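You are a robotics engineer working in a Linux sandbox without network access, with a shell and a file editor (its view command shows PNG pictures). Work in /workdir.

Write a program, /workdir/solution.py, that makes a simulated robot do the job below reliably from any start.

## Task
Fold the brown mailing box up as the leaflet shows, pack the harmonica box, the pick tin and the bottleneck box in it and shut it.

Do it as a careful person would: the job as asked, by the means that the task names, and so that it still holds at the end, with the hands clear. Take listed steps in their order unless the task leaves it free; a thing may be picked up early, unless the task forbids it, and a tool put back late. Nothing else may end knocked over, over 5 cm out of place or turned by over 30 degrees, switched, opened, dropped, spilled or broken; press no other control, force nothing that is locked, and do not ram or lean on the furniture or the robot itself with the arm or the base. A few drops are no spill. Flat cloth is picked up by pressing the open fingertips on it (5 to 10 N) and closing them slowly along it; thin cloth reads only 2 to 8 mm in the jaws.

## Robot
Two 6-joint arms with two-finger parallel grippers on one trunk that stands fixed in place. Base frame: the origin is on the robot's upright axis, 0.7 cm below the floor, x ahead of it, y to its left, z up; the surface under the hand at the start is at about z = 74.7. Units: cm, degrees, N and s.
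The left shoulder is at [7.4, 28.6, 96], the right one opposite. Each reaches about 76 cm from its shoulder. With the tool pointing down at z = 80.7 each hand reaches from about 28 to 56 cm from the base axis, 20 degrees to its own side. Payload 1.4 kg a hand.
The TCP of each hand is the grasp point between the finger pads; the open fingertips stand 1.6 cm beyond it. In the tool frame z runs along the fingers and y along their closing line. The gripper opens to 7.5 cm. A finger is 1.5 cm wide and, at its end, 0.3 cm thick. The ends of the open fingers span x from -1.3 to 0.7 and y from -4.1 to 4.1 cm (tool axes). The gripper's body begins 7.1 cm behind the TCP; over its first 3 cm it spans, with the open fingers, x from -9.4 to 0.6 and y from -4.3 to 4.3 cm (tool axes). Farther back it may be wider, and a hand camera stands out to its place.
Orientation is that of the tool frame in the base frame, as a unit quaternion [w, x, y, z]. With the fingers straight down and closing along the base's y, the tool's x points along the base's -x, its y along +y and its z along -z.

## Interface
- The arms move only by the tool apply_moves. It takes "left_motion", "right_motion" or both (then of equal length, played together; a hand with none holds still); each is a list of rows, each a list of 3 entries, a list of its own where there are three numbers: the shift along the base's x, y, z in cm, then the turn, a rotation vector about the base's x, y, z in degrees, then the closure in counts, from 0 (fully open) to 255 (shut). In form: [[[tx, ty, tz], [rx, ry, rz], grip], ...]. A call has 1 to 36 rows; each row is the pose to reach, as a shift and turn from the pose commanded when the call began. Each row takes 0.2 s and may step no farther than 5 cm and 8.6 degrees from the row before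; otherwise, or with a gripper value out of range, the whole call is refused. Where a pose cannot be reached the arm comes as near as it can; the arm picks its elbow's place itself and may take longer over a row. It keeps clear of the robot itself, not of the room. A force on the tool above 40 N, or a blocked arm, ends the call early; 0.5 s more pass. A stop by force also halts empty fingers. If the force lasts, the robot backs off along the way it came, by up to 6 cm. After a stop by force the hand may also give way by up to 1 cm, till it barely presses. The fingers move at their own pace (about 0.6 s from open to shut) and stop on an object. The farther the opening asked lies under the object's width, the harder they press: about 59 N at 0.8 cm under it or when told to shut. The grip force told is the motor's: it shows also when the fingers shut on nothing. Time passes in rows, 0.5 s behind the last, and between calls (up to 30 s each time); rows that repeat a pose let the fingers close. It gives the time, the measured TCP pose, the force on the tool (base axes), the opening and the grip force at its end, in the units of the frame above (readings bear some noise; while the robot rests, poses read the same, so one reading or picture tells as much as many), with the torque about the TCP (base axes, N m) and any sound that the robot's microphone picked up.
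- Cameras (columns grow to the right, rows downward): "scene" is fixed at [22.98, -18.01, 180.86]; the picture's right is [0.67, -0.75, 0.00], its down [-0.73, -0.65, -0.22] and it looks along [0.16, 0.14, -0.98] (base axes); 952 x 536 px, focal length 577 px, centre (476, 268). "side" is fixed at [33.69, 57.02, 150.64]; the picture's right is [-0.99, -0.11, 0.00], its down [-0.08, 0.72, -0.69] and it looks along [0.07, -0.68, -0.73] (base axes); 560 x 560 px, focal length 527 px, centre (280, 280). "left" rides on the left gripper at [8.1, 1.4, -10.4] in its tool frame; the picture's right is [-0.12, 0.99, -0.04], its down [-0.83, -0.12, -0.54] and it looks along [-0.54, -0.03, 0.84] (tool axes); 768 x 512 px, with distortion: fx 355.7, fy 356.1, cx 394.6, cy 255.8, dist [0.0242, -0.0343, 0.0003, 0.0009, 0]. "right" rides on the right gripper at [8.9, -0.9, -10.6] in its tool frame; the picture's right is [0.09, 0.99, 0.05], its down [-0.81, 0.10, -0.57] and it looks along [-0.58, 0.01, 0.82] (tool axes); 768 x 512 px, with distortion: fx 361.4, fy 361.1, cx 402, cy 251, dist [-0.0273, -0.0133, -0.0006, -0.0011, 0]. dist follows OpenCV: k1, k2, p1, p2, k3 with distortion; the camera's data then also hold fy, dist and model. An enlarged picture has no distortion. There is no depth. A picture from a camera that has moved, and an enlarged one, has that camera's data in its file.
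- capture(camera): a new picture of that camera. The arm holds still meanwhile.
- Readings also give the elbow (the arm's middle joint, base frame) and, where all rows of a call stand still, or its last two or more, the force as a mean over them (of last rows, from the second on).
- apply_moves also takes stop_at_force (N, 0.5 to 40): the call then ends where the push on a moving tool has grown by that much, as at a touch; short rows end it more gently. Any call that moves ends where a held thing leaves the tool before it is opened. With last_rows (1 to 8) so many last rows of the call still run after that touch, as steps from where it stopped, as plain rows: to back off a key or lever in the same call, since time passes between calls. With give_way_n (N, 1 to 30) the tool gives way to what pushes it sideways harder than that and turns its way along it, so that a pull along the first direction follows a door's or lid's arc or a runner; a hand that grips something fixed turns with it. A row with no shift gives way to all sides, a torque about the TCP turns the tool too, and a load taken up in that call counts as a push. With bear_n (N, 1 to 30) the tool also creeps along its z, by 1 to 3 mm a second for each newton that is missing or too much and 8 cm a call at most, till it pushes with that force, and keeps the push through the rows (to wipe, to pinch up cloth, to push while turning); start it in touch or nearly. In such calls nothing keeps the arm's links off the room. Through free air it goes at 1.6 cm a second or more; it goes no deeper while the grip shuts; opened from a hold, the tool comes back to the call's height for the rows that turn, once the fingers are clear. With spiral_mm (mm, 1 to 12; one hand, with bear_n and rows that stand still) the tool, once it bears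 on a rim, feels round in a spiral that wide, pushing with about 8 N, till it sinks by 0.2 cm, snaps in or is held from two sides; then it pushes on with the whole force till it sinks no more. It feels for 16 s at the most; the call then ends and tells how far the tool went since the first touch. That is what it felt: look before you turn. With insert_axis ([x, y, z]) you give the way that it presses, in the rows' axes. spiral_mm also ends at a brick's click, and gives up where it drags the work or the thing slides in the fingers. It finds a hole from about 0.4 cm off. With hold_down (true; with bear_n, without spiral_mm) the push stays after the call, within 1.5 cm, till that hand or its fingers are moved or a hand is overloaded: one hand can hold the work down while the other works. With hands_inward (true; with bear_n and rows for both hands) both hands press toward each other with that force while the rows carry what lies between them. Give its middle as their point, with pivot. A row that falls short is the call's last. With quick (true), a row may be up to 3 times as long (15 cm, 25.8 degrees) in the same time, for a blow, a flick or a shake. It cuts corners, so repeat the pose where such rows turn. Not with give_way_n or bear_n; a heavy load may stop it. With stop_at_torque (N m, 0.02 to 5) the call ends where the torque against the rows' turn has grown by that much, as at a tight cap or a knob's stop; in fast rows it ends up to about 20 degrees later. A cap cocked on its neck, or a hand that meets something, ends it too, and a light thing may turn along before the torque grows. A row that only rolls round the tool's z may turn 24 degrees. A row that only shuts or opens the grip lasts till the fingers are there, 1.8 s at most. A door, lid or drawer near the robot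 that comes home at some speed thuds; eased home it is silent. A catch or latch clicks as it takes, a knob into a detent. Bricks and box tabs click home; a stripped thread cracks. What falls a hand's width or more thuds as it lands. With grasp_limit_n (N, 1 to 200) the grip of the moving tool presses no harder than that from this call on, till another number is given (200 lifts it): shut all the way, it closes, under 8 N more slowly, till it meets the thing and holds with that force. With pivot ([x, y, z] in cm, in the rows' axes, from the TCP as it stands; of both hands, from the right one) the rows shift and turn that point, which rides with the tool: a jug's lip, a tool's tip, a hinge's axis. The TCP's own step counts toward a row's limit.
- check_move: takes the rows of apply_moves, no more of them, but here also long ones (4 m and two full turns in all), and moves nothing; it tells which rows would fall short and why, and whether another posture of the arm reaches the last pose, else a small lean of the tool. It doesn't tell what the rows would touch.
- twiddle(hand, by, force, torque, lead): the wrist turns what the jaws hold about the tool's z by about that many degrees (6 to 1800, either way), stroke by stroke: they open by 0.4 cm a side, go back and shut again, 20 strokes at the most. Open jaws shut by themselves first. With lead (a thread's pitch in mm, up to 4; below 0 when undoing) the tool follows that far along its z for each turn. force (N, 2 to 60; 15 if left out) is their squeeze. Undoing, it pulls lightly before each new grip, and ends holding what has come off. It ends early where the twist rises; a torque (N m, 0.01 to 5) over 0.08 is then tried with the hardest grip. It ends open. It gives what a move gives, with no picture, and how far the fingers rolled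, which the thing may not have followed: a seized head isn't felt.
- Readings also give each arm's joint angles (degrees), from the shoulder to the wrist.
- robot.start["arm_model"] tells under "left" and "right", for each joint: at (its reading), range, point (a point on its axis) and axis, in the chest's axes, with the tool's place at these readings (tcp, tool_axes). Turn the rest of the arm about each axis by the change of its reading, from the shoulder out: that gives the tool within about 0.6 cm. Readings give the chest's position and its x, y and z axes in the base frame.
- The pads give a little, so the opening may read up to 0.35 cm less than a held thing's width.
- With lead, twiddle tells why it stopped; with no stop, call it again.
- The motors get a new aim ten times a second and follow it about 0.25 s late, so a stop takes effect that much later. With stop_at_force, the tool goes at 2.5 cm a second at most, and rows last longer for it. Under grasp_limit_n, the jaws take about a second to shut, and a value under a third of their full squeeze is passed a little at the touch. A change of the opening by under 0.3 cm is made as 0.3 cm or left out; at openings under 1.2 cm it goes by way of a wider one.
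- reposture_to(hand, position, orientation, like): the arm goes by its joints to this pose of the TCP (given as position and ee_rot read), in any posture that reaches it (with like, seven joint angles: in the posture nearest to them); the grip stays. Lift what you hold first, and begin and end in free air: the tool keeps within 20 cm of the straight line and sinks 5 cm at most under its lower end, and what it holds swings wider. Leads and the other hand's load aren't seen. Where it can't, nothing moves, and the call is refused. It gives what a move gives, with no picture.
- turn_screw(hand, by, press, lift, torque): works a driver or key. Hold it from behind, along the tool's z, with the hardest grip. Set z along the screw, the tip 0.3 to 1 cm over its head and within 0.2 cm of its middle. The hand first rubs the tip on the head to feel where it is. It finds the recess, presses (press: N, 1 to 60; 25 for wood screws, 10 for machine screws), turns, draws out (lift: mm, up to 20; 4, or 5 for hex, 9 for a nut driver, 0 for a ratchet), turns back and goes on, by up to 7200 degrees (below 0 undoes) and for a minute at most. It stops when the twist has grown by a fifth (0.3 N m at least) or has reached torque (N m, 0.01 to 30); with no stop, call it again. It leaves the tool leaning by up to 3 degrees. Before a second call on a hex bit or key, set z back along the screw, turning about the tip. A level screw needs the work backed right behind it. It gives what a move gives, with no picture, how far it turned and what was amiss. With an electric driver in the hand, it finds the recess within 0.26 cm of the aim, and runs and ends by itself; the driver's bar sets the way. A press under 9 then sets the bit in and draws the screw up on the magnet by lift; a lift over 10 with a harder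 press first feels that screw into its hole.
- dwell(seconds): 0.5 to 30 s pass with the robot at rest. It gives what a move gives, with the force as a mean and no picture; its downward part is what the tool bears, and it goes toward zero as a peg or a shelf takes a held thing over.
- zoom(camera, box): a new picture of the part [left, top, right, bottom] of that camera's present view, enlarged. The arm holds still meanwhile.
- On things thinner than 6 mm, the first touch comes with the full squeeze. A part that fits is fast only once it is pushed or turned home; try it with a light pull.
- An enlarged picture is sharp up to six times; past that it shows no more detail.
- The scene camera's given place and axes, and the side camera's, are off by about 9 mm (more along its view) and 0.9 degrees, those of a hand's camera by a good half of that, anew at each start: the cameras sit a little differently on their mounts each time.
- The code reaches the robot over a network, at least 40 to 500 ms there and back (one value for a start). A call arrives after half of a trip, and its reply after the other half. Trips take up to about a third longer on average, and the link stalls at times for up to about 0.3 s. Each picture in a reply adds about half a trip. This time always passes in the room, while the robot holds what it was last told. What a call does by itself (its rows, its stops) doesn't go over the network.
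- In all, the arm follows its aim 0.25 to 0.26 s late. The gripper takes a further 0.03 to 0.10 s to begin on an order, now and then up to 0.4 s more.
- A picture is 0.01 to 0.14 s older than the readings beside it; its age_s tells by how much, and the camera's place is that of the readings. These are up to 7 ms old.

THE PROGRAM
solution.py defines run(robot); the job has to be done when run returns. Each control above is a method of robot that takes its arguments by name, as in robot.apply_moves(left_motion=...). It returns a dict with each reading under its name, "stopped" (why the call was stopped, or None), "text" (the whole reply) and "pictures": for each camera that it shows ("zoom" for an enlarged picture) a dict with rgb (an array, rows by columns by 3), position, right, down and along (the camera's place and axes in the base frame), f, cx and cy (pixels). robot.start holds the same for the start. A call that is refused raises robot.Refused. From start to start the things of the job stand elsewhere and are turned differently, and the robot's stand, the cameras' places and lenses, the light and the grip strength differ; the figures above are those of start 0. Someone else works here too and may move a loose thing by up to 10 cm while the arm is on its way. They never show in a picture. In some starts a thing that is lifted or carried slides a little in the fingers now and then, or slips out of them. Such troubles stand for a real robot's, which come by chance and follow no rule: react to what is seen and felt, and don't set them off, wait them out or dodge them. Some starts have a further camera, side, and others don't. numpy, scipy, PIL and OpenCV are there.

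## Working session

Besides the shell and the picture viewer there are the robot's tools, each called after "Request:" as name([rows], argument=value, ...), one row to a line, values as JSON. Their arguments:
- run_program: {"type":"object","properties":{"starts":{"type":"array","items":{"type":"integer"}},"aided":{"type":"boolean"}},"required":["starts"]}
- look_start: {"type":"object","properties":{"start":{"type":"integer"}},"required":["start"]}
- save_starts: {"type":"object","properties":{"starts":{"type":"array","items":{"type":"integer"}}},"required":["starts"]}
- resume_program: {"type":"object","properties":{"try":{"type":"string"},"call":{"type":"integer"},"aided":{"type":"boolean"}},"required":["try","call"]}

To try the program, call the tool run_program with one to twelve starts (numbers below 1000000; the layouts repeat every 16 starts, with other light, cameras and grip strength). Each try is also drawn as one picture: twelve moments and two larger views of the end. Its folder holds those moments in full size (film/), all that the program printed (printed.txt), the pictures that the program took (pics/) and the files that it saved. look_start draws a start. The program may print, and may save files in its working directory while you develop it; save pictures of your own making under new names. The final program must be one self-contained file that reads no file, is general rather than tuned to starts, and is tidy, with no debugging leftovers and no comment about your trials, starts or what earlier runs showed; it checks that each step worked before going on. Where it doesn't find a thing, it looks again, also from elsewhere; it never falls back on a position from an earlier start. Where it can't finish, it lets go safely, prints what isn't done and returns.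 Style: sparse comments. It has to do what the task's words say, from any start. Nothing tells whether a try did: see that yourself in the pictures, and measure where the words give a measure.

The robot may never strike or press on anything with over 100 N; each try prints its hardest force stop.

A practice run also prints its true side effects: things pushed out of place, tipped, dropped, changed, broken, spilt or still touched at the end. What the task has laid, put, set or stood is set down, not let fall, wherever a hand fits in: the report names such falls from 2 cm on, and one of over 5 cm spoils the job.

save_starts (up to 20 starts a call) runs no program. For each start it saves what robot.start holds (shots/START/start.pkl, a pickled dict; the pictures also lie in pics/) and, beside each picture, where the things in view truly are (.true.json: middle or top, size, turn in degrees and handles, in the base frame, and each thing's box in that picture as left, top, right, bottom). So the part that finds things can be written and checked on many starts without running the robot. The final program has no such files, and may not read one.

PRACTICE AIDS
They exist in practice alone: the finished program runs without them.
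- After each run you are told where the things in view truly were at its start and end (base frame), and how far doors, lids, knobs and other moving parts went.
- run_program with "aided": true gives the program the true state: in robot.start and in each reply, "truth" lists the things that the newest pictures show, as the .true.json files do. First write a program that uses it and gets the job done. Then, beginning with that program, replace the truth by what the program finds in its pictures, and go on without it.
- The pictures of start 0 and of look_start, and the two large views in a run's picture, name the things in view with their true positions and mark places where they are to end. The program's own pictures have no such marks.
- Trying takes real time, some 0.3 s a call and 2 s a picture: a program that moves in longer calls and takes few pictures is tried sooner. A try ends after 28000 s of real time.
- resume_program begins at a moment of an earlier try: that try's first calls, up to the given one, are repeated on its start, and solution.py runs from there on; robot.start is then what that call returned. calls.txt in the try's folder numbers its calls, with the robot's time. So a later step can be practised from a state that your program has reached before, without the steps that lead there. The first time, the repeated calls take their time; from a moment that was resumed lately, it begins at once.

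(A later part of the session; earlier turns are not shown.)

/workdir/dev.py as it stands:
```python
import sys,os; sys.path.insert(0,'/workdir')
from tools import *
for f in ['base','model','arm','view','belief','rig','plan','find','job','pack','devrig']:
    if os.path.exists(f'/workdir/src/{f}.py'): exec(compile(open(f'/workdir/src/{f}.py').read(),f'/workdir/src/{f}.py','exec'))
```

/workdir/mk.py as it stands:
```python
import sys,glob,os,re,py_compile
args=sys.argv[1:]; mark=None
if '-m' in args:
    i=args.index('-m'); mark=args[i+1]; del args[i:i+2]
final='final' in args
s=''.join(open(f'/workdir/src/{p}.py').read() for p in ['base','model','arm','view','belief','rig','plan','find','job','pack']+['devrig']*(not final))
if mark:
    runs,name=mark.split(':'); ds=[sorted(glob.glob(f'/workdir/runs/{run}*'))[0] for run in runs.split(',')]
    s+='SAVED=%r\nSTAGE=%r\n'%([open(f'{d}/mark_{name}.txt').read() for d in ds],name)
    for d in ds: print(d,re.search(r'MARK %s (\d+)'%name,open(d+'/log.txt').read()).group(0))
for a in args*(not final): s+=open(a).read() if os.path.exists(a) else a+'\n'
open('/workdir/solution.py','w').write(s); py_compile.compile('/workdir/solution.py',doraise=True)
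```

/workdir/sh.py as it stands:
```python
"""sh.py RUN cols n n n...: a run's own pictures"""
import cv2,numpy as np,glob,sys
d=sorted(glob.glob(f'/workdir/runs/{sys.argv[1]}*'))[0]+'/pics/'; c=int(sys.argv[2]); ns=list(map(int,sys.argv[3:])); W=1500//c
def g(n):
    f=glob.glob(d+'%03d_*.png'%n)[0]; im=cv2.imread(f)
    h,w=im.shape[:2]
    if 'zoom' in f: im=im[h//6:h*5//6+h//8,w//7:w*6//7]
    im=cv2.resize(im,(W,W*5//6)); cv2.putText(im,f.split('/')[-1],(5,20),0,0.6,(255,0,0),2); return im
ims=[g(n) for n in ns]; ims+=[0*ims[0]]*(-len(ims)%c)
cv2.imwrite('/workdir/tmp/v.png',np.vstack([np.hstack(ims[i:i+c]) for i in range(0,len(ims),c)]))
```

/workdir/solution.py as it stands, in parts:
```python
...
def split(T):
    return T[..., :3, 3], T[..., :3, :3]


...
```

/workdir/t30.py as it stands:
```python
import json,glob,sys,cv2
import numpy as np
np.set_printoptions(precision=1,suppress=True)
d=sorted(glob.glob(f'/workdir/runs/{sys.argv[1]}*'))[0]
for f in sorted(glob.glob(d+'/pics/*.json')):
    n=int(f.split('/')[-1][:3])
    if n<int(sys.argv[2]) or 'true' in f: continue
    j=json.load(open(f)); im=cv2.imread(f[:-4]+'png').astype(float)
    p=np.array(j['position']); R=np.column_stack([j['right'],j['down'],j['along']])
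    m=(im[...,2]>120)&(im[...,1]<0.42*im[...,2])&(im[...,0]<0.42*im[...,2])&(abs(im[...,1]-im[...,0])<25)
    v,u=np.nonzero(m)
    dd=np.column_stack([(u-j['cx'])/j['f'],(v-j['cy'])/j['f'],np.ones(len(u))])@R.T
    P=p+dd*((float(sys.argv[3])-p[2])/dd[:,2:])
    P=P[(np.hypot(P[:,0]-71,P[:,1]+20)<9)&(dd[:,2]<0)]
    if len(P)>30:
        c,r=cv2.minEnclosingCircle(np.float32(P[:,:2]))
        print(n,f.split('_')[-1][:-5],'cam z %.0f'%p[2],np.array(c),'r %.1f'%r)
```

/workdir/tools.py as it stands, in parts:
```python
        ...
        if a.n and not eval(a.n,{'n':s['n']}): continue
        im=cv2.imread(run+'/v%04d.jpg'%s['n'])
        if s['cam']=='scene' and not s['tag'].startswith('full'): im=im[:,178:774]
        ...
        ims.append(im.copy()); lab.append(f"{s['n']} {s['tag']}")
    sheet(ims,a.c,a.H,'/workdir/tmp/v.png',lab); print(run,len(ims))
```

```bash
cd /workdir && python3 t30.py 110_start52013 560 77.8 | grep right; cat dry.py; cat an; cat py; ls runs | tail -70 | tr '\n' ' '
```

```text
565 right cam z 87 [ 72.1 -17.7] r 2.4
568 right cam z 87 [ 72.  -17.6] r 2.4
570 right cam z 91 [ 74.3 -19.5] r 2.2
581 right cam z 91 [ 71.1 -17.3] r 2.2
583 right cam z 86 [ 69.  -18.5] r 2.0
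595 right cam z 85 [ 69.6 -18.9] r 2.0
597 right cam z 86 [ 70.9 -18.2] r 2.0
608 right cam z 85 [ 71.1 -18.1] r 2.0
610 right cam z 93 [ 75. -18.] r 2.2
621 right cam z 93 [ 74.1 -19.5] r 2.2
623 right cam z 93 [ 74.1 -19.2] r 2.2
635 right cam z 93 [ 73.2 -20.6] r 2.2
637 right cam z 86 [ 71.4 -20.8] r 2.0
648 right cam z 85 [ 71.8 -20.8] r 2.0
650 right cam z 93 [ 75.3 -19.6] r 2.2
660 right cam z 93 [ 73.6 -22.1] r 2.2
662 right cam z 86 [ 71.7 -22.5] r 2.1
674 right cam z 85 [ 72.3 -22.6] r 2.1
676 right cam z 93 [ 75.6 -21.4] r 2.2
686 right cam z 93 [ 74.5 -23.1] r 2.2
688 right cam z 92 [ 74.5 -21.9] r 2.2
698 right cam z 91 [ 73.  -20.4] r 2.2
700 right cam z 86 [ 71.4 -22.4] r 2.1
712 right cam z 85 [ 72.2 -23.7] r 2.1
714 right cam z 91 [ 75.3 -21.5] r 2.2
725 right cam z 91 [ 73.8 -20.3] r 2.2
727 right cam z 86 [ 71.8 -21.2] r 2.0
738 right cam z 85 [ 71.9 -21.2] r 2.0
740 right cam z 92 [ 75.3 -20.4] r 2.2
750 right cam z 91 [ 73.5 -18.8] r 2.2
753 right cam z 86 [ 71.6 -19.5] r 2.0
764 right cam z 85 [ 71.7 -19.5] r 2.0
766 right cam z 92 [ 75.3 -18.8] r 2.2
777 right cam z 91 [ 73.7 -17.5] r 2.2
779 right cam z 92 [ 74.  -17.8] r 2.2
788 right cam z 91 [ 72.4 -16.8] r 2.2
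790 right cam z 86 [ 70.8 -18.8] r 2.1
802 right cam z 85 [ 71.  -19.2] r 1.9
804 right cam z 93 [ 74.8 -17.8] r 2.2
815 right cam z 93 [ 73.8 -19.3] r 2.2
817 right cam z 86 [ 71.9 -19.7] r 2.1
827 right cam z 85 [ 67.9 -20.5] r 2.0
"""Kinematic dry run on a layout: no pictures, strokes do what is expected. 100*k+layout jitters the layout."""
import sys,os,pickle,json,glob,types
from dev import *
os.makedirs('/workdir/tmp/dry',exist_ok=True); os.chdir('/workdir/tmp/dry')
class Fake:
    Refused=OSError
    def __init__(s,k):
        s.seed=k//100; k%=100
        s.start=pickle.load(open(f'/workdir/shots/{k}/start.pkl','rb')); s.k=k
        s.start['truth']=[t for f in glob.glob(f'/workdir/shots/{k}/**/*.true.json',recursive=True) for t in json.load(open(f))['things']]
class Dry(Job):
    rows=0; loud=False
    def log(s,*a): print(*a,end='\n' if s.loud or 'why' in a[0] else '; ')
    def call(s,*a,**k): return {'text':'','stopped':None}
    def play(s,arm,rows,options,resumes):
        rows=[(arm.as_read(T,p),o,p) for T,o,p in rows]
        prev=arm.sent
        for T,_,push in rows:
            P=Posture(arm.side,T).pushing(push); d=between(prev@pose(-TIP),P@pose(-TIP)); prev=P; s.rows+=1
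            if norm(d[3:])>5 or norm(d[:3])>8.6: s.log('LONG ROW',s.tag,d)
            if arm.ease(P)<-0.3: s.log('TIGHT',s.tag,'%.2f'%arm.ease(P),Posture(arm.side,P).q.round()); break
        arm.wanted,arm.wanted_opening,arm.push=rows[-1]; arm.reading=arm.wanted; arm.sent=Posture(arm.side,arm.wanted).pushing(arm.push); s.rows+=4
        arm.opening=max(arm.wanted_opening,s.width if s.tag.startswith('pack ') else 0.3)
        return True
    def survey(s):
        T=truebox(s.truth)
        for k in STATE[:4]: s.belief.expect(k,T[k],0.1)
        v=s.placed(s.fixed['scene'],'scene'); s.belief.weigh([v],[(0,{})]); s.map_table(v)
        for it in s.items: t=s.truth[it.name]; it.lay(lying(*t['centre'][:2],t['foot_top_z'][0],t['yaw']))
        s.find_board(v); mid=np.mean([it.place for it in s.items],0); d=(mid-s.board.place)*[1,1,0]
        if norm(d)>3.5: s.log('BOARD OFF',d)
        if s.robot.seed:
            r=np.random.default_rng(s.robot.seed*100+s.robot.k); a=r.uniform(-12,12); M=lying(r.uniform(-3,3),r.uniform(-8,8),0,0)@lying(35,0,0,a)@shifted(-35)
            for it in s.items+[s.board]: it.lay(M@it.T@turned(EZ,r.uniform(0,180)*(it.name[:3]=='bot')))
            for p in s.clutter+[s.table]: p.normals=p.normals@M[:2,:2].T; p.offsets=p.offsets+p.normals@M[:2,3]
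            s.belief.x[:2]=(M@s.box.T)[:2,3]; s.belief.x[3]+=a
        s.log('at %.0f,%.0f,%.0f'%tuple(s.belief.x[[0,1,3]]))
        for a in s.arms: s.park(a)
    def look(s,*a,**k): return 1
    def spot(s,item,*a,**k):
        item.lay(pose(s.ground(item.place),item.T[:3,:3])); return True
    def mark(s,name): pass
    def state(s,*a): return ''
    def recover(s):
        s.bad=s.__dict__.get('bad',0)+1
        if s.bad>2: raise Trouble('too many')
        super().recover()
    def seat_tabs(s,w): w.go(spot(-0.33,1.7),1,NO_PUSH); s.clicks=1; return True
    def review(s,arm,*a,**k):
        for n,(v,_) in s.outcomes[0][1].items(): s.belief.expect(n,v-(3 if s.tag.startswith(('stand','overbend S')) else 0),1)
        s.outcomes=UNCHANGED
    def change_hold(s,st): s.log('REGRIP'); super().change_hold(st)
    def carry(s,goal):
        h=s.holder; tag=s.tag; super().carry(goal); s.log('%s->%.0f,%.0f,%.0f%s'%(tag,s.box['x'],s.box['y'],s.box['yaw'],'H'*bool(h)))
    def set_hands(s,o):
        if o.score<FAIR: s.log('LOW %s %.2f'%(s.tag,o.score))
        return Plain.set_hands(s,o)
    def begin(s,*strokes,**k):
        try: return super().begin(*strokes,**k)
        except Trouble as e:
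            if s.loud:
                for st in strokes: why(s,st)
            raise
    def pack(s,item,o,*a):
        s.width=item.size[1]; s.log('%s %s t%.0f %.2f'%(item.name[:4],o.arm.name[0],np.degrees(np.arccos(o.grip[2,2])),o.score)); super().pack(item,o,*a)
    def approach(s,item,o): s.last=o; s.it=item,item.T; return super().approach(item,o)
    def draw(s,items):
        super().draw(items); item,was=s.it; st=s.last.stroke.stages[1]; s.log(('DRAG ' if st.opening else 'HOOK ')+item.name[:4],'%.2f'%s.last.score,'a%.0f'%np.degrees(np.arcsin(s.last.grip[2,1])))
        if not st.opening and not item.round: item.lay(pose((was[:3,3]+item.place)/2,rot(EZ,np.sign(st.T[0,3]*st.T[1,3])*250/item.size[0])@was[:3,:3]))
if __name__=='__main__':
  for k in sys.argv[1:]:
    if k=='-v': Dry.loud=True; continue
    print('==',k,end=': '); g=Dry(Fake(int(k))); t=time.time()
    try:
        for n in STAGES: getattr(g,n)()
    except Trouble as e: pass
    print('t=%.0f cpu=%.0f'%(g.rows*.2,time.time()-t),flush=True)
#!/bin/bash
for d in /workdir/runs/$1*; do echo "== ${d##*/}"; grep -h "MISHAP\|TROUBLE\|!!\|LOST\|TILT\|draw\|change_hold\|press_front\|shut:" $d/log.txt | grep -v "heard: click, click" | sed 's/the force on the tool passed its limit at//; s/; the commanded pose is now the measured one//; s/stopped in row/row/; s/^ *//' | cut -c1-${2:-110}; grep -ho "bc [A-Z+-]*:\|overbend [A-Z+-]*:\|stand_up [A-Z+-]*:\|\] [FB]E.:" $d/log.txt | sort | uniq -c | awk '$1>1' | tr -s ' ' | tr '\n' ';'; echo; done
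#!/bin/bash
cd /workdir; OMP_NUM_THREADS=1 OPENBLAS_NUM_THREADS=1 PYTHONPATH=/workdir:$PYTHONPATH python3 "$@"
100_start163 100_start1651 100_start1702 100_start1790 100_start99 101_start3203 101_start3223 101_start3241 101_start3259 101_start3279 101_start3281 101_start3300 101_start3318 101_start3336 101_start3354 101_start3373 101_start3390 102_start3279 103_start3259 104_start3259 105_start169 105_start172 105_start173 105_start177 105_start179 105_start181 105_start187 105_start203 105_start3259 105_start3279 105_start3390 105_start80 106_start187 107_start3390 108_start208 108_start210 108_start211 108_start212 108_start213 108_start214 108_start215 108_start216 108_start218 108_start219 108_start222 108_start223 109_start4800 109_start4801 109_start4802 109_start4803 109_start4804 109_start4805 109_start4806 109_start4807 109_start4808 109_start4809 109_start4810 109_start4811 110_start4812 110_start4813 110_start4814 110_start4815 110_start52012 110_start52013 110_start52014 110_start52015 110_start730003 110_start730005 110_start730006 110_start730011 
```

```bash
cd /workdir && python3 mk.py "VERBOSE=('draw','pack')" "UNTIL='pack_all'" && tail -3 solution.py
```

```text
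        g.log('  why',arm.name,'x%.0f t%.0f'%(st.grips[i][0,3],atand(st.grips[i][0,2],st.grips[i][2,2])),'ease',E[i].round(1),'room',R[i].round(1),'things',C[i].round(1),'q',Posture(arm.side,P[i,np.argmin(E[i])]).q.round())
VERBOSE=('draw','pack')
UNTIL='pack_all'
```

Request:
run_program(starts=[52013,4813], aided=true)

```text
start 52013: the program crashed; ended at 1182 s after 655 calls; force stops 0; side effects: the hand isn't clear of wj picks; picture: runs/111_start52013/film.png
truly, at the start (base frame, cm): brown mailing box middle [41.3, 11.0, 74.8], turned 160.0 degrees; harmonica box middle [72.6, -12.1, 76.9], turned 165.0 degrees; brown mailing box inside top [41.2, 10.9, 75.0], turned 160.0 degrees; pick tin middle [74.0, -19.8, 76.6], turned -129.0 degrees; bottleneck box middle [74.0, -28.2, 77.1], turned -24.0 degrees; brown mailing box right side middle [30.8, 14.9, 74.8], turned to -0.0 degrees (shut 90.0, open 0.0); brown mailing box right back ear middle [26.7, 4.0, 74.8], turned to 0.0 degrees (shut 90.0, open 0.0); brown mailing box back wall middle [37.2, 0.0, 74.8], turned to -0.0 degrees (shut 90.0, open 0.0); brown mailing box right front ear middle [34.9, 25.9, 74.8], turned to -0.0 degrees (shut 90.0, open 0.0); brown mailing box front wall middle [45.4, 22.0, 74.8], turned to -0.0 degrees (shut 90.0, open 0.0); brown mailing box right lid wing middle [23.6, -7.3, 74.8], turned to 0.0 degrees (shut 90.0, open 0.0); brown mailing box wall top middle [46.4, 24.7, 74.8], turned to -0.0 degrees (shut 90.0, open 0.0); brown mailing box left side middle [51.8, 7.1, 74.8], turned to -0.0 degrees (shut 90.0, open 0.0); teal band t-shirt middle [44.1, -51.4, 77.9], its own corners (two of the hem, then the upper outer ends) [[36.3, -52.2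, 74.8], [43.4, -51.0, 74.8], [49.5, -60.9, 74.8], [38.3, -44.0, 74.8]], the middle of its top edge [52.6, -53.2, 75.2], 20% lying open; brown mailing box lid middle [33.3, -10.5, 74.8], turned to -0.0 degrees (shut 90.0, open 0.0); brown mailing box left back ear middle [47.7, -3.8, 74.8], turned to 0.0 degrees (shut 90.0, open 0.0)
truly, at the end (base frame, cm): brown mailing box middle [41.9, 6.6, 74.8], turned 172.0 degrees; harmonica box middle [41.7, 2.1, 76.3], turned 172.0 degrees; brown mailing box inside top [41.8, 6.4, 75.0], turned 172.0 degrees; pick tin middle [74.6, -17.2, 76.6], turned -140.0 degrees; bottleneck box middle [39.6, 9.5, 76.5], turned -8.0 degrees; order board middle [74.2, -20.1, 75.1], turned 11.0 degrees; brown mailing box left lid wing middle [47.0, -13.4, 85.1], turned to 96.9 degrees (shut 90.0, open 0.0); brown mailing box left back ear middle [46.4, -3.0, 77.5], turned to 89.0 degrees (shut 90.0, open 0.0); brown mailing box left side middle [50.5, 5.4, 77.4], turned to 88.7 degrees (shut 90.0, open 0.0); box leaflet middle [93.1, 5.5, 88.0], turned -87.0 degrees; brown mailing box lid middle [39.0, -13.2, 83.3], turned to -0.5 degrees (shut 90.0, open 0.0); brown mailing box back wall middle [40.3, -4.5, 76.4], turned to 38.4 degrees (shut 90.0, open 0.0); brown mailing box lid flap middle [38.1, -19.8, 90.7], turned to 55.2 degrees (shut 90.0, open 0.0); folded teal t-shirt middle [70.8, -54.9, 75.7]; folded teal t-shirt middle [71.5, -55.3, 77.7]; brown mailing box left front ear middle [48.8, 14.5, 77.5], turned to 89.6 degrees (shut 90.0, open 0.0)
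truly, parts that move: brown mailing box right side turns from 90 (shut) to 0 (open) degrees: -0 at the start, -0 to 140.2 on the way, 88.6 at the end; brown mailing box right back ear turns from 90 (shut) to 0 (open) degrees: 0 at the start, -11.7 to 149.7 on the way, 88 at the end; brown mailing box back wall turns from 90 (shut) to 0 (open) degrees: -0 at the start, -2.4 to 87.9 on the way, 38.4 at the end; brown mailing box right front ear turns from 90 (shut) to 0 (open) degrees: -0 at the start, -11.7 to 130.9 on the way, 89.9 at the end; brown mailing box front wall turns from 90 (shut) to 0 (open) degrees: -0 at the start, -0 to 93.5 on the way, 89.5 at the end; brown mailing box right lid wing turns from 90 (shut) to 0 (open) degrees: 0 at the start, 0 to 155.8 on the way, 92.6 at the end; brown mailing box wall top turns from 90 (shut) to 0 (open) degrees: -0 at the start, -0 to 98.1 on the way, 79.6 at the end; brown mailing box left side turns from 90 (shut) to 0 (open) degrees: -0 at the start, -0 to 141.5 on the way, 88.7 at the end
Traceback (most recent call last):
  File "solution.py", line 2256, in run
    todo[0][1]()
    ~~~~~~~~~~^^
  File "solution.py", line 2384, in f
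    try: r=getattr(Plain,name)(self,*a,**k)
           ~~~~~~~~~~~~~~~~~~~^^^^^^^^^^^^^
  File "solution.py", line 2240, in pack_all
    if not self.until(lambda: not self.unpacked(), self.pack_next, 24):
           ~~~~~~~~~~^^^^^^^^^^^^^^^^^^^^^^^^^^^^^^^^^^^^^^^^^^^^^^^^^
  File "solution.py", line 2133, in until
    act()
    ~~~^^
  File "solution.py", line 2122, in pack_next
    self.draw(self.unpacked())
    ~~~~~~~~~^^^^^^^^^^^^^^^^^
  File "solution.py", line 2384, in f
    try: r=getattr(Plain,name)(self,*a,**k)
           ~~~~~~~~~~~~~~~~~~~^^^^^^^^^^^^^
  File "solution.py", line 2102, in draw
    work.go(None, 0, grasp_limit_n=GENTLE, rest=5)
    ~~~~~~~^^^^^^^^^^^^^^^^^^^^^^^^^^^^^^^^^^^^^^^
  File "solution.py", line 1523, in go
    self.move([(T, opening, push)], **options)
    ~~~~~~~~~^^^^^^^^^^^^^^^^^^^^^^^^^^^^^^^^^
  File "solution.py", line 1520, in move
    self.follow([(None if w[0] is None else self.at(w[0]), *w[1:]) for w in path], **options)
    ~~~~~~~~~~~^^^^^^^^^^^^^^^^^^^^^^^^^^^^^^^^^^^^^^^^^^^^^^^^^^^^^^^^^^^^^^^^^^^^^^^^^^^^^^
  File "solution.py", line 1514, in follow
    if not self.rig.move(self.arm, path, **options):
           ~~~~~~~~~~~~~^^^^^^^^^^^^^^^^^^^^^^^^^^^
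  File "solution.py", line 772, in move
    return all(self.play(arm, rows[i:i + 36], options, resumes) for i in range(0, len(rows), 36))
  File "solution.py", line 772, in <genexpr>
    return all(self.play(arm, rows[i:i + 36], options, resumes) for i in range(0, len(rows), 36))
               ~~~~~~~~~^^^^^^^^^^^^^^^^^^^^^^^^^^^^^^^^^^^^^^^
  File "solution.py", line 2326, in play
    with open('moves.pkl','ab') as f: pickle.dump(dict(n=self.n,ok=ok,side=arm.side,sent=arm.sent,rows=rows,read=arm.reading,F=r[arm.name+'_contact_force'],Fm=arm.force,M=r[arm.name+'_moment'],tag=self.tag,w=arm.opening),f)
                                                                                                                               ~^^^^^^^^^^^^^^^^^^^^^^^^^^^
KeyError: 'right_contact_force'

start 4813: the program ran to its end; ended at 1286 s after 743 calls; force stops 0; side effects: none; picture: runs/111_start4813/film.png
truly, at the start (base frame, cm): brown mailing box middle [41.3, 11.0, 74.8], turned 160.0 degrees; harmonica box middle [72.6, -12.1, 76.9], turned 165.0 degrees; brown mailing box inside top [41.2, 10.8, 75.0], turned 160.0 degrees; pick tin middle [74.0, -19.9, 76.6], turned -129.0 degrees; bottleneck box middle [74.0, -28.2, 77.1], turned -24.0 degrees; brown mailing box right side middle [30.8, 14.9, 74.8], turned to -0.0 degrees (shut 90.0, open 0.0); brown mailing box lid flap middle [29.6, -20.6, 74.8], turned to 0.0 degrees (shut 90.0, open 0.0); brown mailing box lid middle [33.3, -10.5, 74.8], turned to -0.0 degrees (shut 90.0, open 0.0); brown mailing box right back ear middle [26.7, 4.0, 74.8], turned to 0.0 degrees (shut 90.0, open 0.0); brown mailing box left lid wing middle [42.8, -14.4, 74.8], turned to 0.0 degrees (shut 90.0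, open 0.0); brown mailing box back wall middle [37.2, 0.0, 74.8], turned to -0.0 degrees (shut 90.0, open 0.0); brown mailing box right lid wing middle [23.6, -7.3, 74.8], turned to 0.0 degrees (shut 90.0, open 0.0); brown mailing box right front ear middle [34.9, 25.9, 74.8], turned to -0.0 degrees (shut 90.0, open 0.0); brown mailing box front wall middle [45.4, 22.0, 74.8], turned to -0.0 degrees (shut 90.0, open 0.0); brown mailing box left back ear middle [47.7, -3.9, 74.8], turned to 0.0 degrees (shut 90.0, open 0.0); brown mailing box left side middle [51.8, 7.1, 74.8], turned to -0.0 degrees (shut 90.0, open 0.0)
truly, at the end (base frame, cm): brown mailing box middle [38.1, 2.3, 74.8], turned 169.0 degrees; harmonica box middle [38.0, -2.2, 76.3], turned 170.0 degrees; brown mailing box inside top [38.0, 2.1, 75.0], turned 169.0 degrees; pick tin middle [42.5, 3.6, 76.0], turned -163.0 degrees; bottleneck box middle [35.5, 5.3, 76.5], turned -11.0 degrees; brown mailing box lid flap middle [32.8, -24.7, 89.8], turned to 54.5 degrees (shut 90.0, open 0.0); teal band t-shirt middle [44.1, -51.4, 77.9], its own corners (two of the hem, then the upper outer ends) [[36.2, -52.2, 74.8], [43.4, -51.0, 74.8], [49.5, -61.0, 74.8], [38.2, -44.0, 74.8]], the middle of its top edge [52.6, -53.2, 75.2], 20% lying open; brown mailing box right lid wing middle [26.3, -15.4, 84.6], turned to 92.2 degrees (shut 90.0, open 0.0); brown mailing box lid middle [34.2, -17.8, 82.8], turned to -0.9 degrees (shut 90.0, open 0.0)
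truly, parts that move: brown mailing box right side turns from 90 (shut) to 0 (open) degrees: -0 at the start, -0 to 141.2 on the way, 88.6 at the end; brown mailing box lid flap turns from 90 (shut) to 0 (open) degrees: 0 at the start, 0 to 106 on the way, 54.5 at the end; brown mailing box lid turns from 90 (shut) to 0 (open) degrees: -0 at the start, -1.1 to 10.7 on the way, -0.9 at the end; brown mailing box right back ear turns from 90 (shut) to 0 (open) degrees: 0 at the start, -13.7 to 150.8 on the way, 88.6 at the end; brown mailing box left lid wing turns from 90 (shut) to 0 (open) degrees: 0 at the start, 0 to 157.9 on the way, 94.1 at the end; brown mailing box back wall turns from 90 (shut) to 0 (open) degrees: -0 at the start, -2.4 to 87.8 on the way, 35.8 at the end; brown mailing box right lid wing turns from 90 (shut) to 0 (open) degrees: 0 at the start, 0 to 155.2 on the way, 92.2 at the end; brown mailing box right front ear turns from 90 (shut) to 0 (open) degrees: -0 at the start, -13.7 to 130.9 on the way, 89.6 at the end
```

```bash
cd /workdir && sed -n '/MARK fold_wings/,$p' runs/111_start52013/log.txt | cut -c1-330; echo; sed -n '/MARK fold_wings/,$p' runs/111_start4813/log.txt | cut -c1-200; tail -3 runs/111_start52013/calls.txt
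```

```text
MARK fold_wings 466 t=932
   [469] spot harm sc+si [ 72.7 -11.2  75.8] err [0.1 0.9 0.3] +2 
   [471] spot pick sc+si [ 74.1 -18.9  75.8] err [0.1 0.9 0.3]  
   [473] spot bott sc+si [ 74.2 -27.2  75.8] err [0.2 1.  0.3] -1 
   [476] spot bott ri+sc [ 72.9 -26.8  75.8] err [-1.1  1.4  0.3] -1 
   [493] spot bott sc+si+ri [ 70.3 -26.5  75.8] err [0.1 0.7 0.3] +0 
   [496] spot bott ri+sc [ 69.8 -26.4  75.8] err [-0.4  0.8  0.3] +0 
[512] pack bott: ERR(-0.1 +0.6 +0.3 +1) 
[527] pack bott: ERR(-0.1 +0.6 +0.3 +1) 
   [530] spot bott sc+si+ri [39.9  9.2 75.3] err [0.1 0.4 0.3] +2 
   [533] spot harm ri+sc [ 71.9 -11.2  75.9] err [-0.7  0.9  0.4] -1 
   [550] spot harm sc+si+ri [ 68.5 -11.4  75.9] err [-0.   0.7  0.4] -0 
   [553] spot harm ri+sc [ 67.8 -11.5  75.9] err [-0.7  0.6  0.4] +2 
[569] pack harm: ERR(-0.0 +0.6 +0.3 +0) B=37
[584] pack harm: ERR(-0.1 +0.6 +0.3 +0) 
   [587] spot harm sc+si+ri [42.7  1.8 75.3] err [0.1 0.3 0.3] +1 
   [590] spot pick ri+sc [ 73.9 -18.9  75.9] err [-0.1  0.9  0.4]  
   [607] spot pick sc+si+ri [ 72.2 -17.7  75.9] err [-0.1  1.1  0.4]  
   [610] spot pick ri+sc [ 71.4 -18.8  75.9] err [-0.9  0.   0.4]  
   [623] spot pick sc+si+ri [ 74.2 -17.4  75.9] err [-0.   1.   0.4]  
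   [626] spot pick ri+sc [ 74.  -17.3  75.9] err [-0.2  1.1  0.4]  
   [643] spot pick sc+si+ri [ 72.8 -16.5  75.9] err [-0.1  1.1  0.4]  
   [646] spot pick ri+sc [ 71.7 -17.   75.9] err [-1.2  0.6  0.4]  
   !! [653] draw stopped in row 1 (right hand): the held thing left the tool; the commanded pose is now the measured one
TROUBLE draw KeyError('right_contact_force')     return all(self.play(arm, rows[i:i + 36], options, resumes) for i in range(0, len(rows), 36))                ~~~~~~~~~^^^^^^^^^^^^^^^^^^^^^^^^^^^^^^^^^^^^^^^   File "solution.py", line 2326, in play     with open('moves.pkl','ab') as f: pickle.dump(dict(n=self.n,ok=ok,side=arm.sid

MARK fold_wings 429 t=873
   [432] spot harm sc+si [ 72.9 -11.3  75.7] err [0.3 0.8 0.2] +2 
   [434] spot pick sc+si [ 74.2 -18.9  75.7] err [0.2 1.  0.2]  
   [436] spot bott sc+si [ 74.3 -27.3  75.7] err [0.3 0.9 0.2] -1 
   [439] spot harm ri+sc [ 71.5 -11.3  75.7] err [-1.1  0.8  0.2] -1 
   [454] spot harm sc+si+ri [ 68.8 -11.1  75.7] err [0.2 0.6 0.2] -0 
[459] carry 40,6,170: box 47.4 5.1 167 ERR(+0.0 +0.6 +0.1 +0) B=36
[470] carry 40,6,170: box 40.2 5.1 169 ERR(-0.1 +0.5 +0.1 +1) 
   [473] spot harm ri+sc [ 67.6 -11.4  75.7] err [-1.   0.3  0.2] -0 
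[485] pack harm: ERR(-0.0 +0.5 +0.1 +1) 
[500] pack harm: 
   [503] spot harm sc+si+ri [40.4  1.1 75. ] err [0.3 0.4 0. ] -1 
   [506] spot bott ri+sc [ 73.2 -27.2  75.6] err [-0.8  1.   0.1] -1 
   [523] spot bott sc+si+ri [ 70.6 -26.9  75.6] err [0.3 0.5 0.1] +2 
   [526] spot bott ri+sc [ 70.2 -26.6  75.6] err [-0.1  0.8  0.1] +0 
[540] pack bott: 
[555] pack bott: 
   [558] spot bott sc+si+ri [38.1  8.5 75. ] err [0.5 0.4 0. ] +2 
   [561] spot pick ri+sc [ 74.  -18.9  75.6] err [-0.   1.   0.1]  
   [574] spot pick sc+si+ri [ 73.  -17.9  75.6] err [-0.   1.4  0.1]  
   [577] spot pick ri+sc [ 71.7 -18.6  75.6] err [-1.3  0.7  0.1]  
   [594] spot pick sc+si+ri [ 74.9 -17.4  75.6] err [0.1 1.2 0.1]  
   [597] spot pick ri+sc [ 74.7 -17.7  75.6] err [-0.1  0.9  0.1]  
   [614] spot pick sc+si+ri [ 73.2 -16.6  75.6] err [-0.1  1.1  0.1]  
   [617] spot pick ri+sc LOST
   [619] spot pick sc+si [ 73.4 -16.6  75.6] err [0.1 1.1 0.1]  
   [637] spot pick sc+si+ri [ 69.2 -17.2  75.6] err [-0.   0.9  0.1]  
   [640] spot pick ri+sc [ 68.6 -17.4  75.6] err [-0.6  0.7  0.1]  
   [655] spot pick sc+si+ri [ 65.5 -18.   74.7] err [0.4 0.7 0.2]  TILT12
   [658] spot pick ri+sc [ 65.5 -17.9  74.7] err [0.4 0.8 0.2]  TILT12
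   [675] spot pick sc+si+ri [ 61.  -18.8  74.7] err [0.1 0.7 0. ]  
   [678] spot pick ri+sc [ 60.6 -19.   74.7] err [-0.3  0.5  0. ]  
   [693] spot pick sc+si+ri [ 57.  -19.6  74.7] err [0.1 0.7 0. ]  
[705] carry 38,3,170: box 38.1 2.3 169 W+=92(98)
   [708] spot pick ri+sc [ 56.9 -19.8  74.7] err [-0.   0.5  0. ]  
[722] pack pick: 
[735] pack pick: 
   [738] spot pick sc+si+ri [42.5  4.2 75.1] err [-0.   0.6  0.1]  
MARK pack_all 739 t=1277
653 1179.9 s apply_moves
654 1181.7 s apply_moves
655 1181.8 s zoom
```

```bash
cd /workdir && awk -F'[][]' '$2>=590 && $2<=654' runs/111_start52013/long.txt | cut -c1-150; cat > t31.py <<'E'
import cv2,numpy as np,glob,sys,pickle
d=sorted(glob.glob(f'/workdir/runs/{sys.argv[1]}*'))[0]; c=int(sys.argv[2]); W=1560//c
ims=[]
for n in map(int,sys.argv[3:]):
    im=cv2.imread(d+'/v%04d.jpg'%n); h,w=im.shape[:2]
    im=cv2.resize(im[h//5:h*4//5,w//5:w*4//5],(W,W)); cv2.putText(im,str(n),(5,20),0,0.6,(255,0,0),2); ims.append(im)
ims+=[0*ims[0]]*(-len(ims)%c)
cv2.imwrite('/workdir/tmp/v.png',np.vstack([np.hstack(ims[i:i+c]) for i in range(0,len(ims),c)]))
E
ls runs/111_start52013 | grep '^v0\(59\|6\)' | tr '\n' ' '
```

```text
[591] draw: ERR(-0.1 +0.6 +0.3 +0)  | R[-36.9 26.8 6.0] F[13 1 3] w0.0
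[593] draw: ERR(-0.1 +0.6 +0.3 +0)  | R[-37.0 26.7 5.8] F[3 0 2] w0.0
[595] draw: ERR(-0.1 +0.6 +0.3 +0)  | R[-37.0 26.8 5.6] F[4 -0 1] w0.0
[597] draw: ERR(-0.1 +0.6 +0.3 +0)  | R[-37.0 26.6 2.6] F[-9 -1 -2] w0.0
[599] draw: ERR(-0.1 +0.6 +0.3 +0)  | R[-37.0 26.8 2.5] F[0 -0 0] w0.0
[601] draw: box 42.0 6.5 173 ERR(+0.3 +0.1 +0.3 +4) B=38 | R[-32.2 24.6 2.7] F[-5 -0 -2] w0.0
[603] draw: ERR(+0.3 +0.1 +0.3 +4)  | R[-31.7 24.4 9.8] F[-0 0 -1] w0.0
[608] draw: ERR(+0.3 +0.1 +0.3 +4)  | R[-29.6 23.3 10.4] F[11 1 1] w7.5
[611] draw: ERR(+0.3 +0.1 +0.3 +4)  | R[-30.9 23.7 5.6] F[-1 -2 0] w7.5
[613] draw: ERR(+0.3 +0.1 +0.3 +4)  | R[-31.1 23.5 2.7] F[1 0 0] w7.5
[615] draw: ERR(+0.3 +0.1 +0.3 +4)  | R[-31.1 23.5 2.5] F[1 0 1] w0.0
[617] draw: ERR(+0.3 +0.1 +0.3 +4)  | R[-26.4 24.6 1.5] F[-5 -1 -2] w0.0
[619] draw: ERR(+0.3 +0.1 +0.3 +4)  | R[-26.4 24.4 9.4] F[2 1 -2] w7.5
[624] draw: ERR(+0.3 +0.1 +0.3 +4)  | R[-35.1 25.0 10.2] F[7 1 2] w0.0
[627] draw: ERR(+0.3 +0.1 +0.3 +4)  | R[-37.1 25.3 5.7] F[9 1 2] w0.0
[629] draw: ERR(+0.3 +0.1 +0.3 +4)  | R[-37.3 25.0 6.1] F[-7 -2 -1] w0.0
[631] draw: ERR(+0.3 +0.1 +0.3 +4)  | R[-37.2 25.2 5.7] F[-1 0 1] w0.0
[633] draw: ERR(+0.3 +0.1 +0.3 +4)  | R[-36.9 25.2 2.3] F[2 0 0] w0.0
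[635] draw: ERR(+0.3 +0.1 +0.3 +4)  | R[-37.0 25.2 2.3] F[3 1 1] w0.0
[637] draw: ERR(+0.4 -0.0 +0.3 +5)  | R[-32.2 22.9 2.8] F[-5 -1 -2] w0.0
[639] draw: ERR(+0.4 -0.0 +0.3 +5)  | R[-31.7 22.9 9.6] F[-1 -1 -2] w0.0
[644] draw: ERR(+0.4 -0.0 +0.3 +5)  | R[-30.0 22.0 10.0] F[-2 -1 1] w7.5
[647] draw: ERR(+0.4 -0.0 +0.3 +5)  | R[-31.2 22.0 5.8] F[-9 -3 -0] w7.5
[649] draw: ERR(+0.4 -0.0 +0.3 +5)  | R[-31.3 22.1 5.7] F[3 0 1] w7.5
[651] draw: ERR(+0.4 -0.0 +0.3 +5)  | R[-31.3 22.1 2.7] F[-0 0 2] w7.5
[654] draw: ERR(+0.4 -0.0 +0.3 +5)  | R[-31.3 22.0 2.3] F[-1 -0 0] w0.0
v0590.jpg v0592.jpg v0594.jpg v0596.jpg v0598.jpg v0600.jpg v0602.jpg v0604.jpg v0605.jpg v0606.jpg v0607.jpg v0609.jpg v0610.jpg v0612.jpg v0614.jpg v0616.jpg v0618.jpg v0620.jpg v0621.jpg v0622.jpg v0623.jpg v0625.jpg v0626.jpg v0628.jpg v0630.jpg v0632.jpg v0634.jpg v0636.jpg v0638.jpg v0640.jpg v0641.jpg v0642.jpg v0643.jpg v0645.jpg v0646.jpg v0648.jpg v0650.jpg v0652.jpg v0655.jpg 
```

```bash
cd /workdir && python3 t31.py 111_start52013 4 600 602 614 616 636 638 652 655 && cp tmp/v.png tmp/v1.png && python3 - <<'E'
import cv2,numpy as np
d='/workdir/runs/111_start52013/'
ims=[cv2.resize(cv2.imread(d+'v%04d.jpg'%n),(720,480)) for n in (609,610,645,646)]
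cv2.imwrite('/workdir/tmp/v2.png',np.vstack([np.hstack(ims[:2]),np.hstack(ims[2:])]))
E
```

```text
(no output)
```

View /workdir/tmp/v1.png

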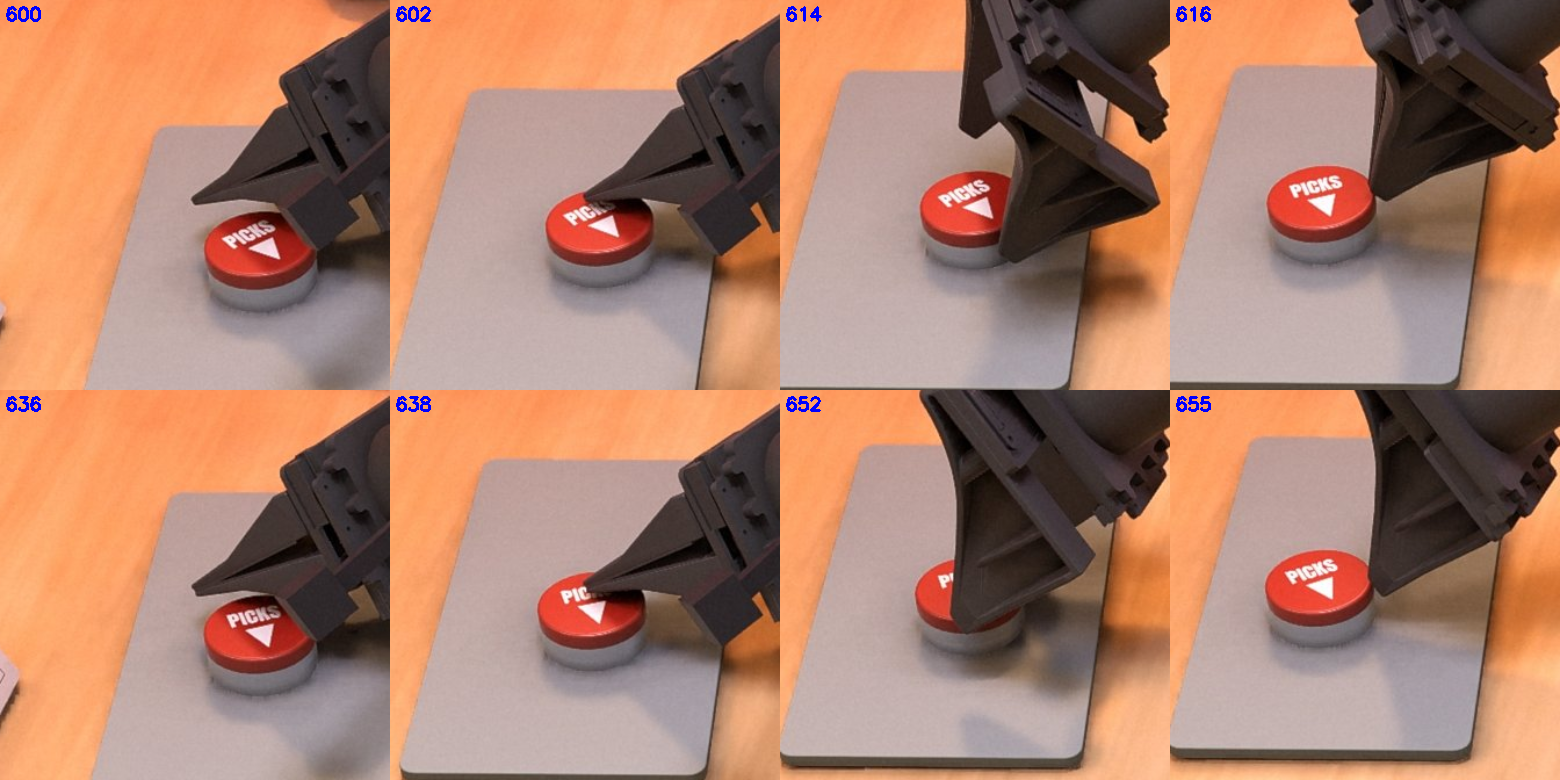

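View /workdir/tmp/v2.png

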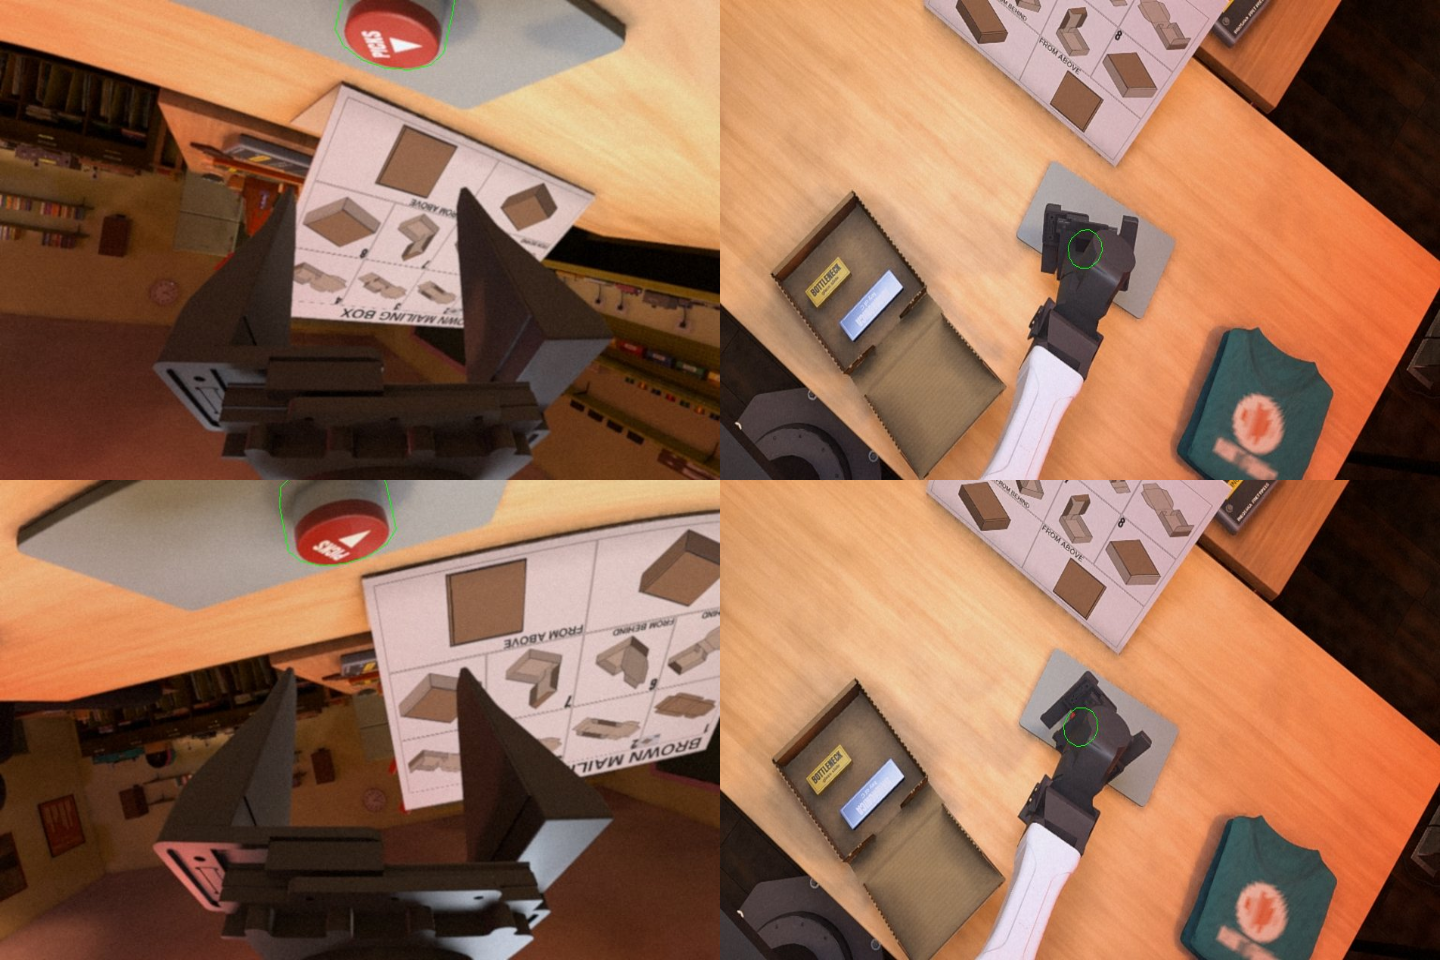

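```bash
cd /workdir && cp old/final_109.py solution.py && python3 - <<'E'
import json,glob
import numpy as np
np.set_printoptions(precision=1,suppress=True)
ns=[]
for f in sorted(glob.glob('/workdir/runs/110_start4813/pics/*_right.json')+glob.glob('/workdir/runs/110_start4813/pics/*_left.json')):
    n=int(f.split('/')[-1][:3])
    if n>=470: ns.append(n)
print(*ns)
open('/workdir/tmp/ns','w').write(' '.join(map(str,ns[:42])))
E
python3 sh.py 110_start4813 7 $(cat tmp/ns)
```

```text
471 476 486 497 507 510 515 523 525 535 538 543 554 556 567 576 579 582 592 594 604 606 617 619 631 633 644 646 656 665 668 673 674 702 706 707 735
```

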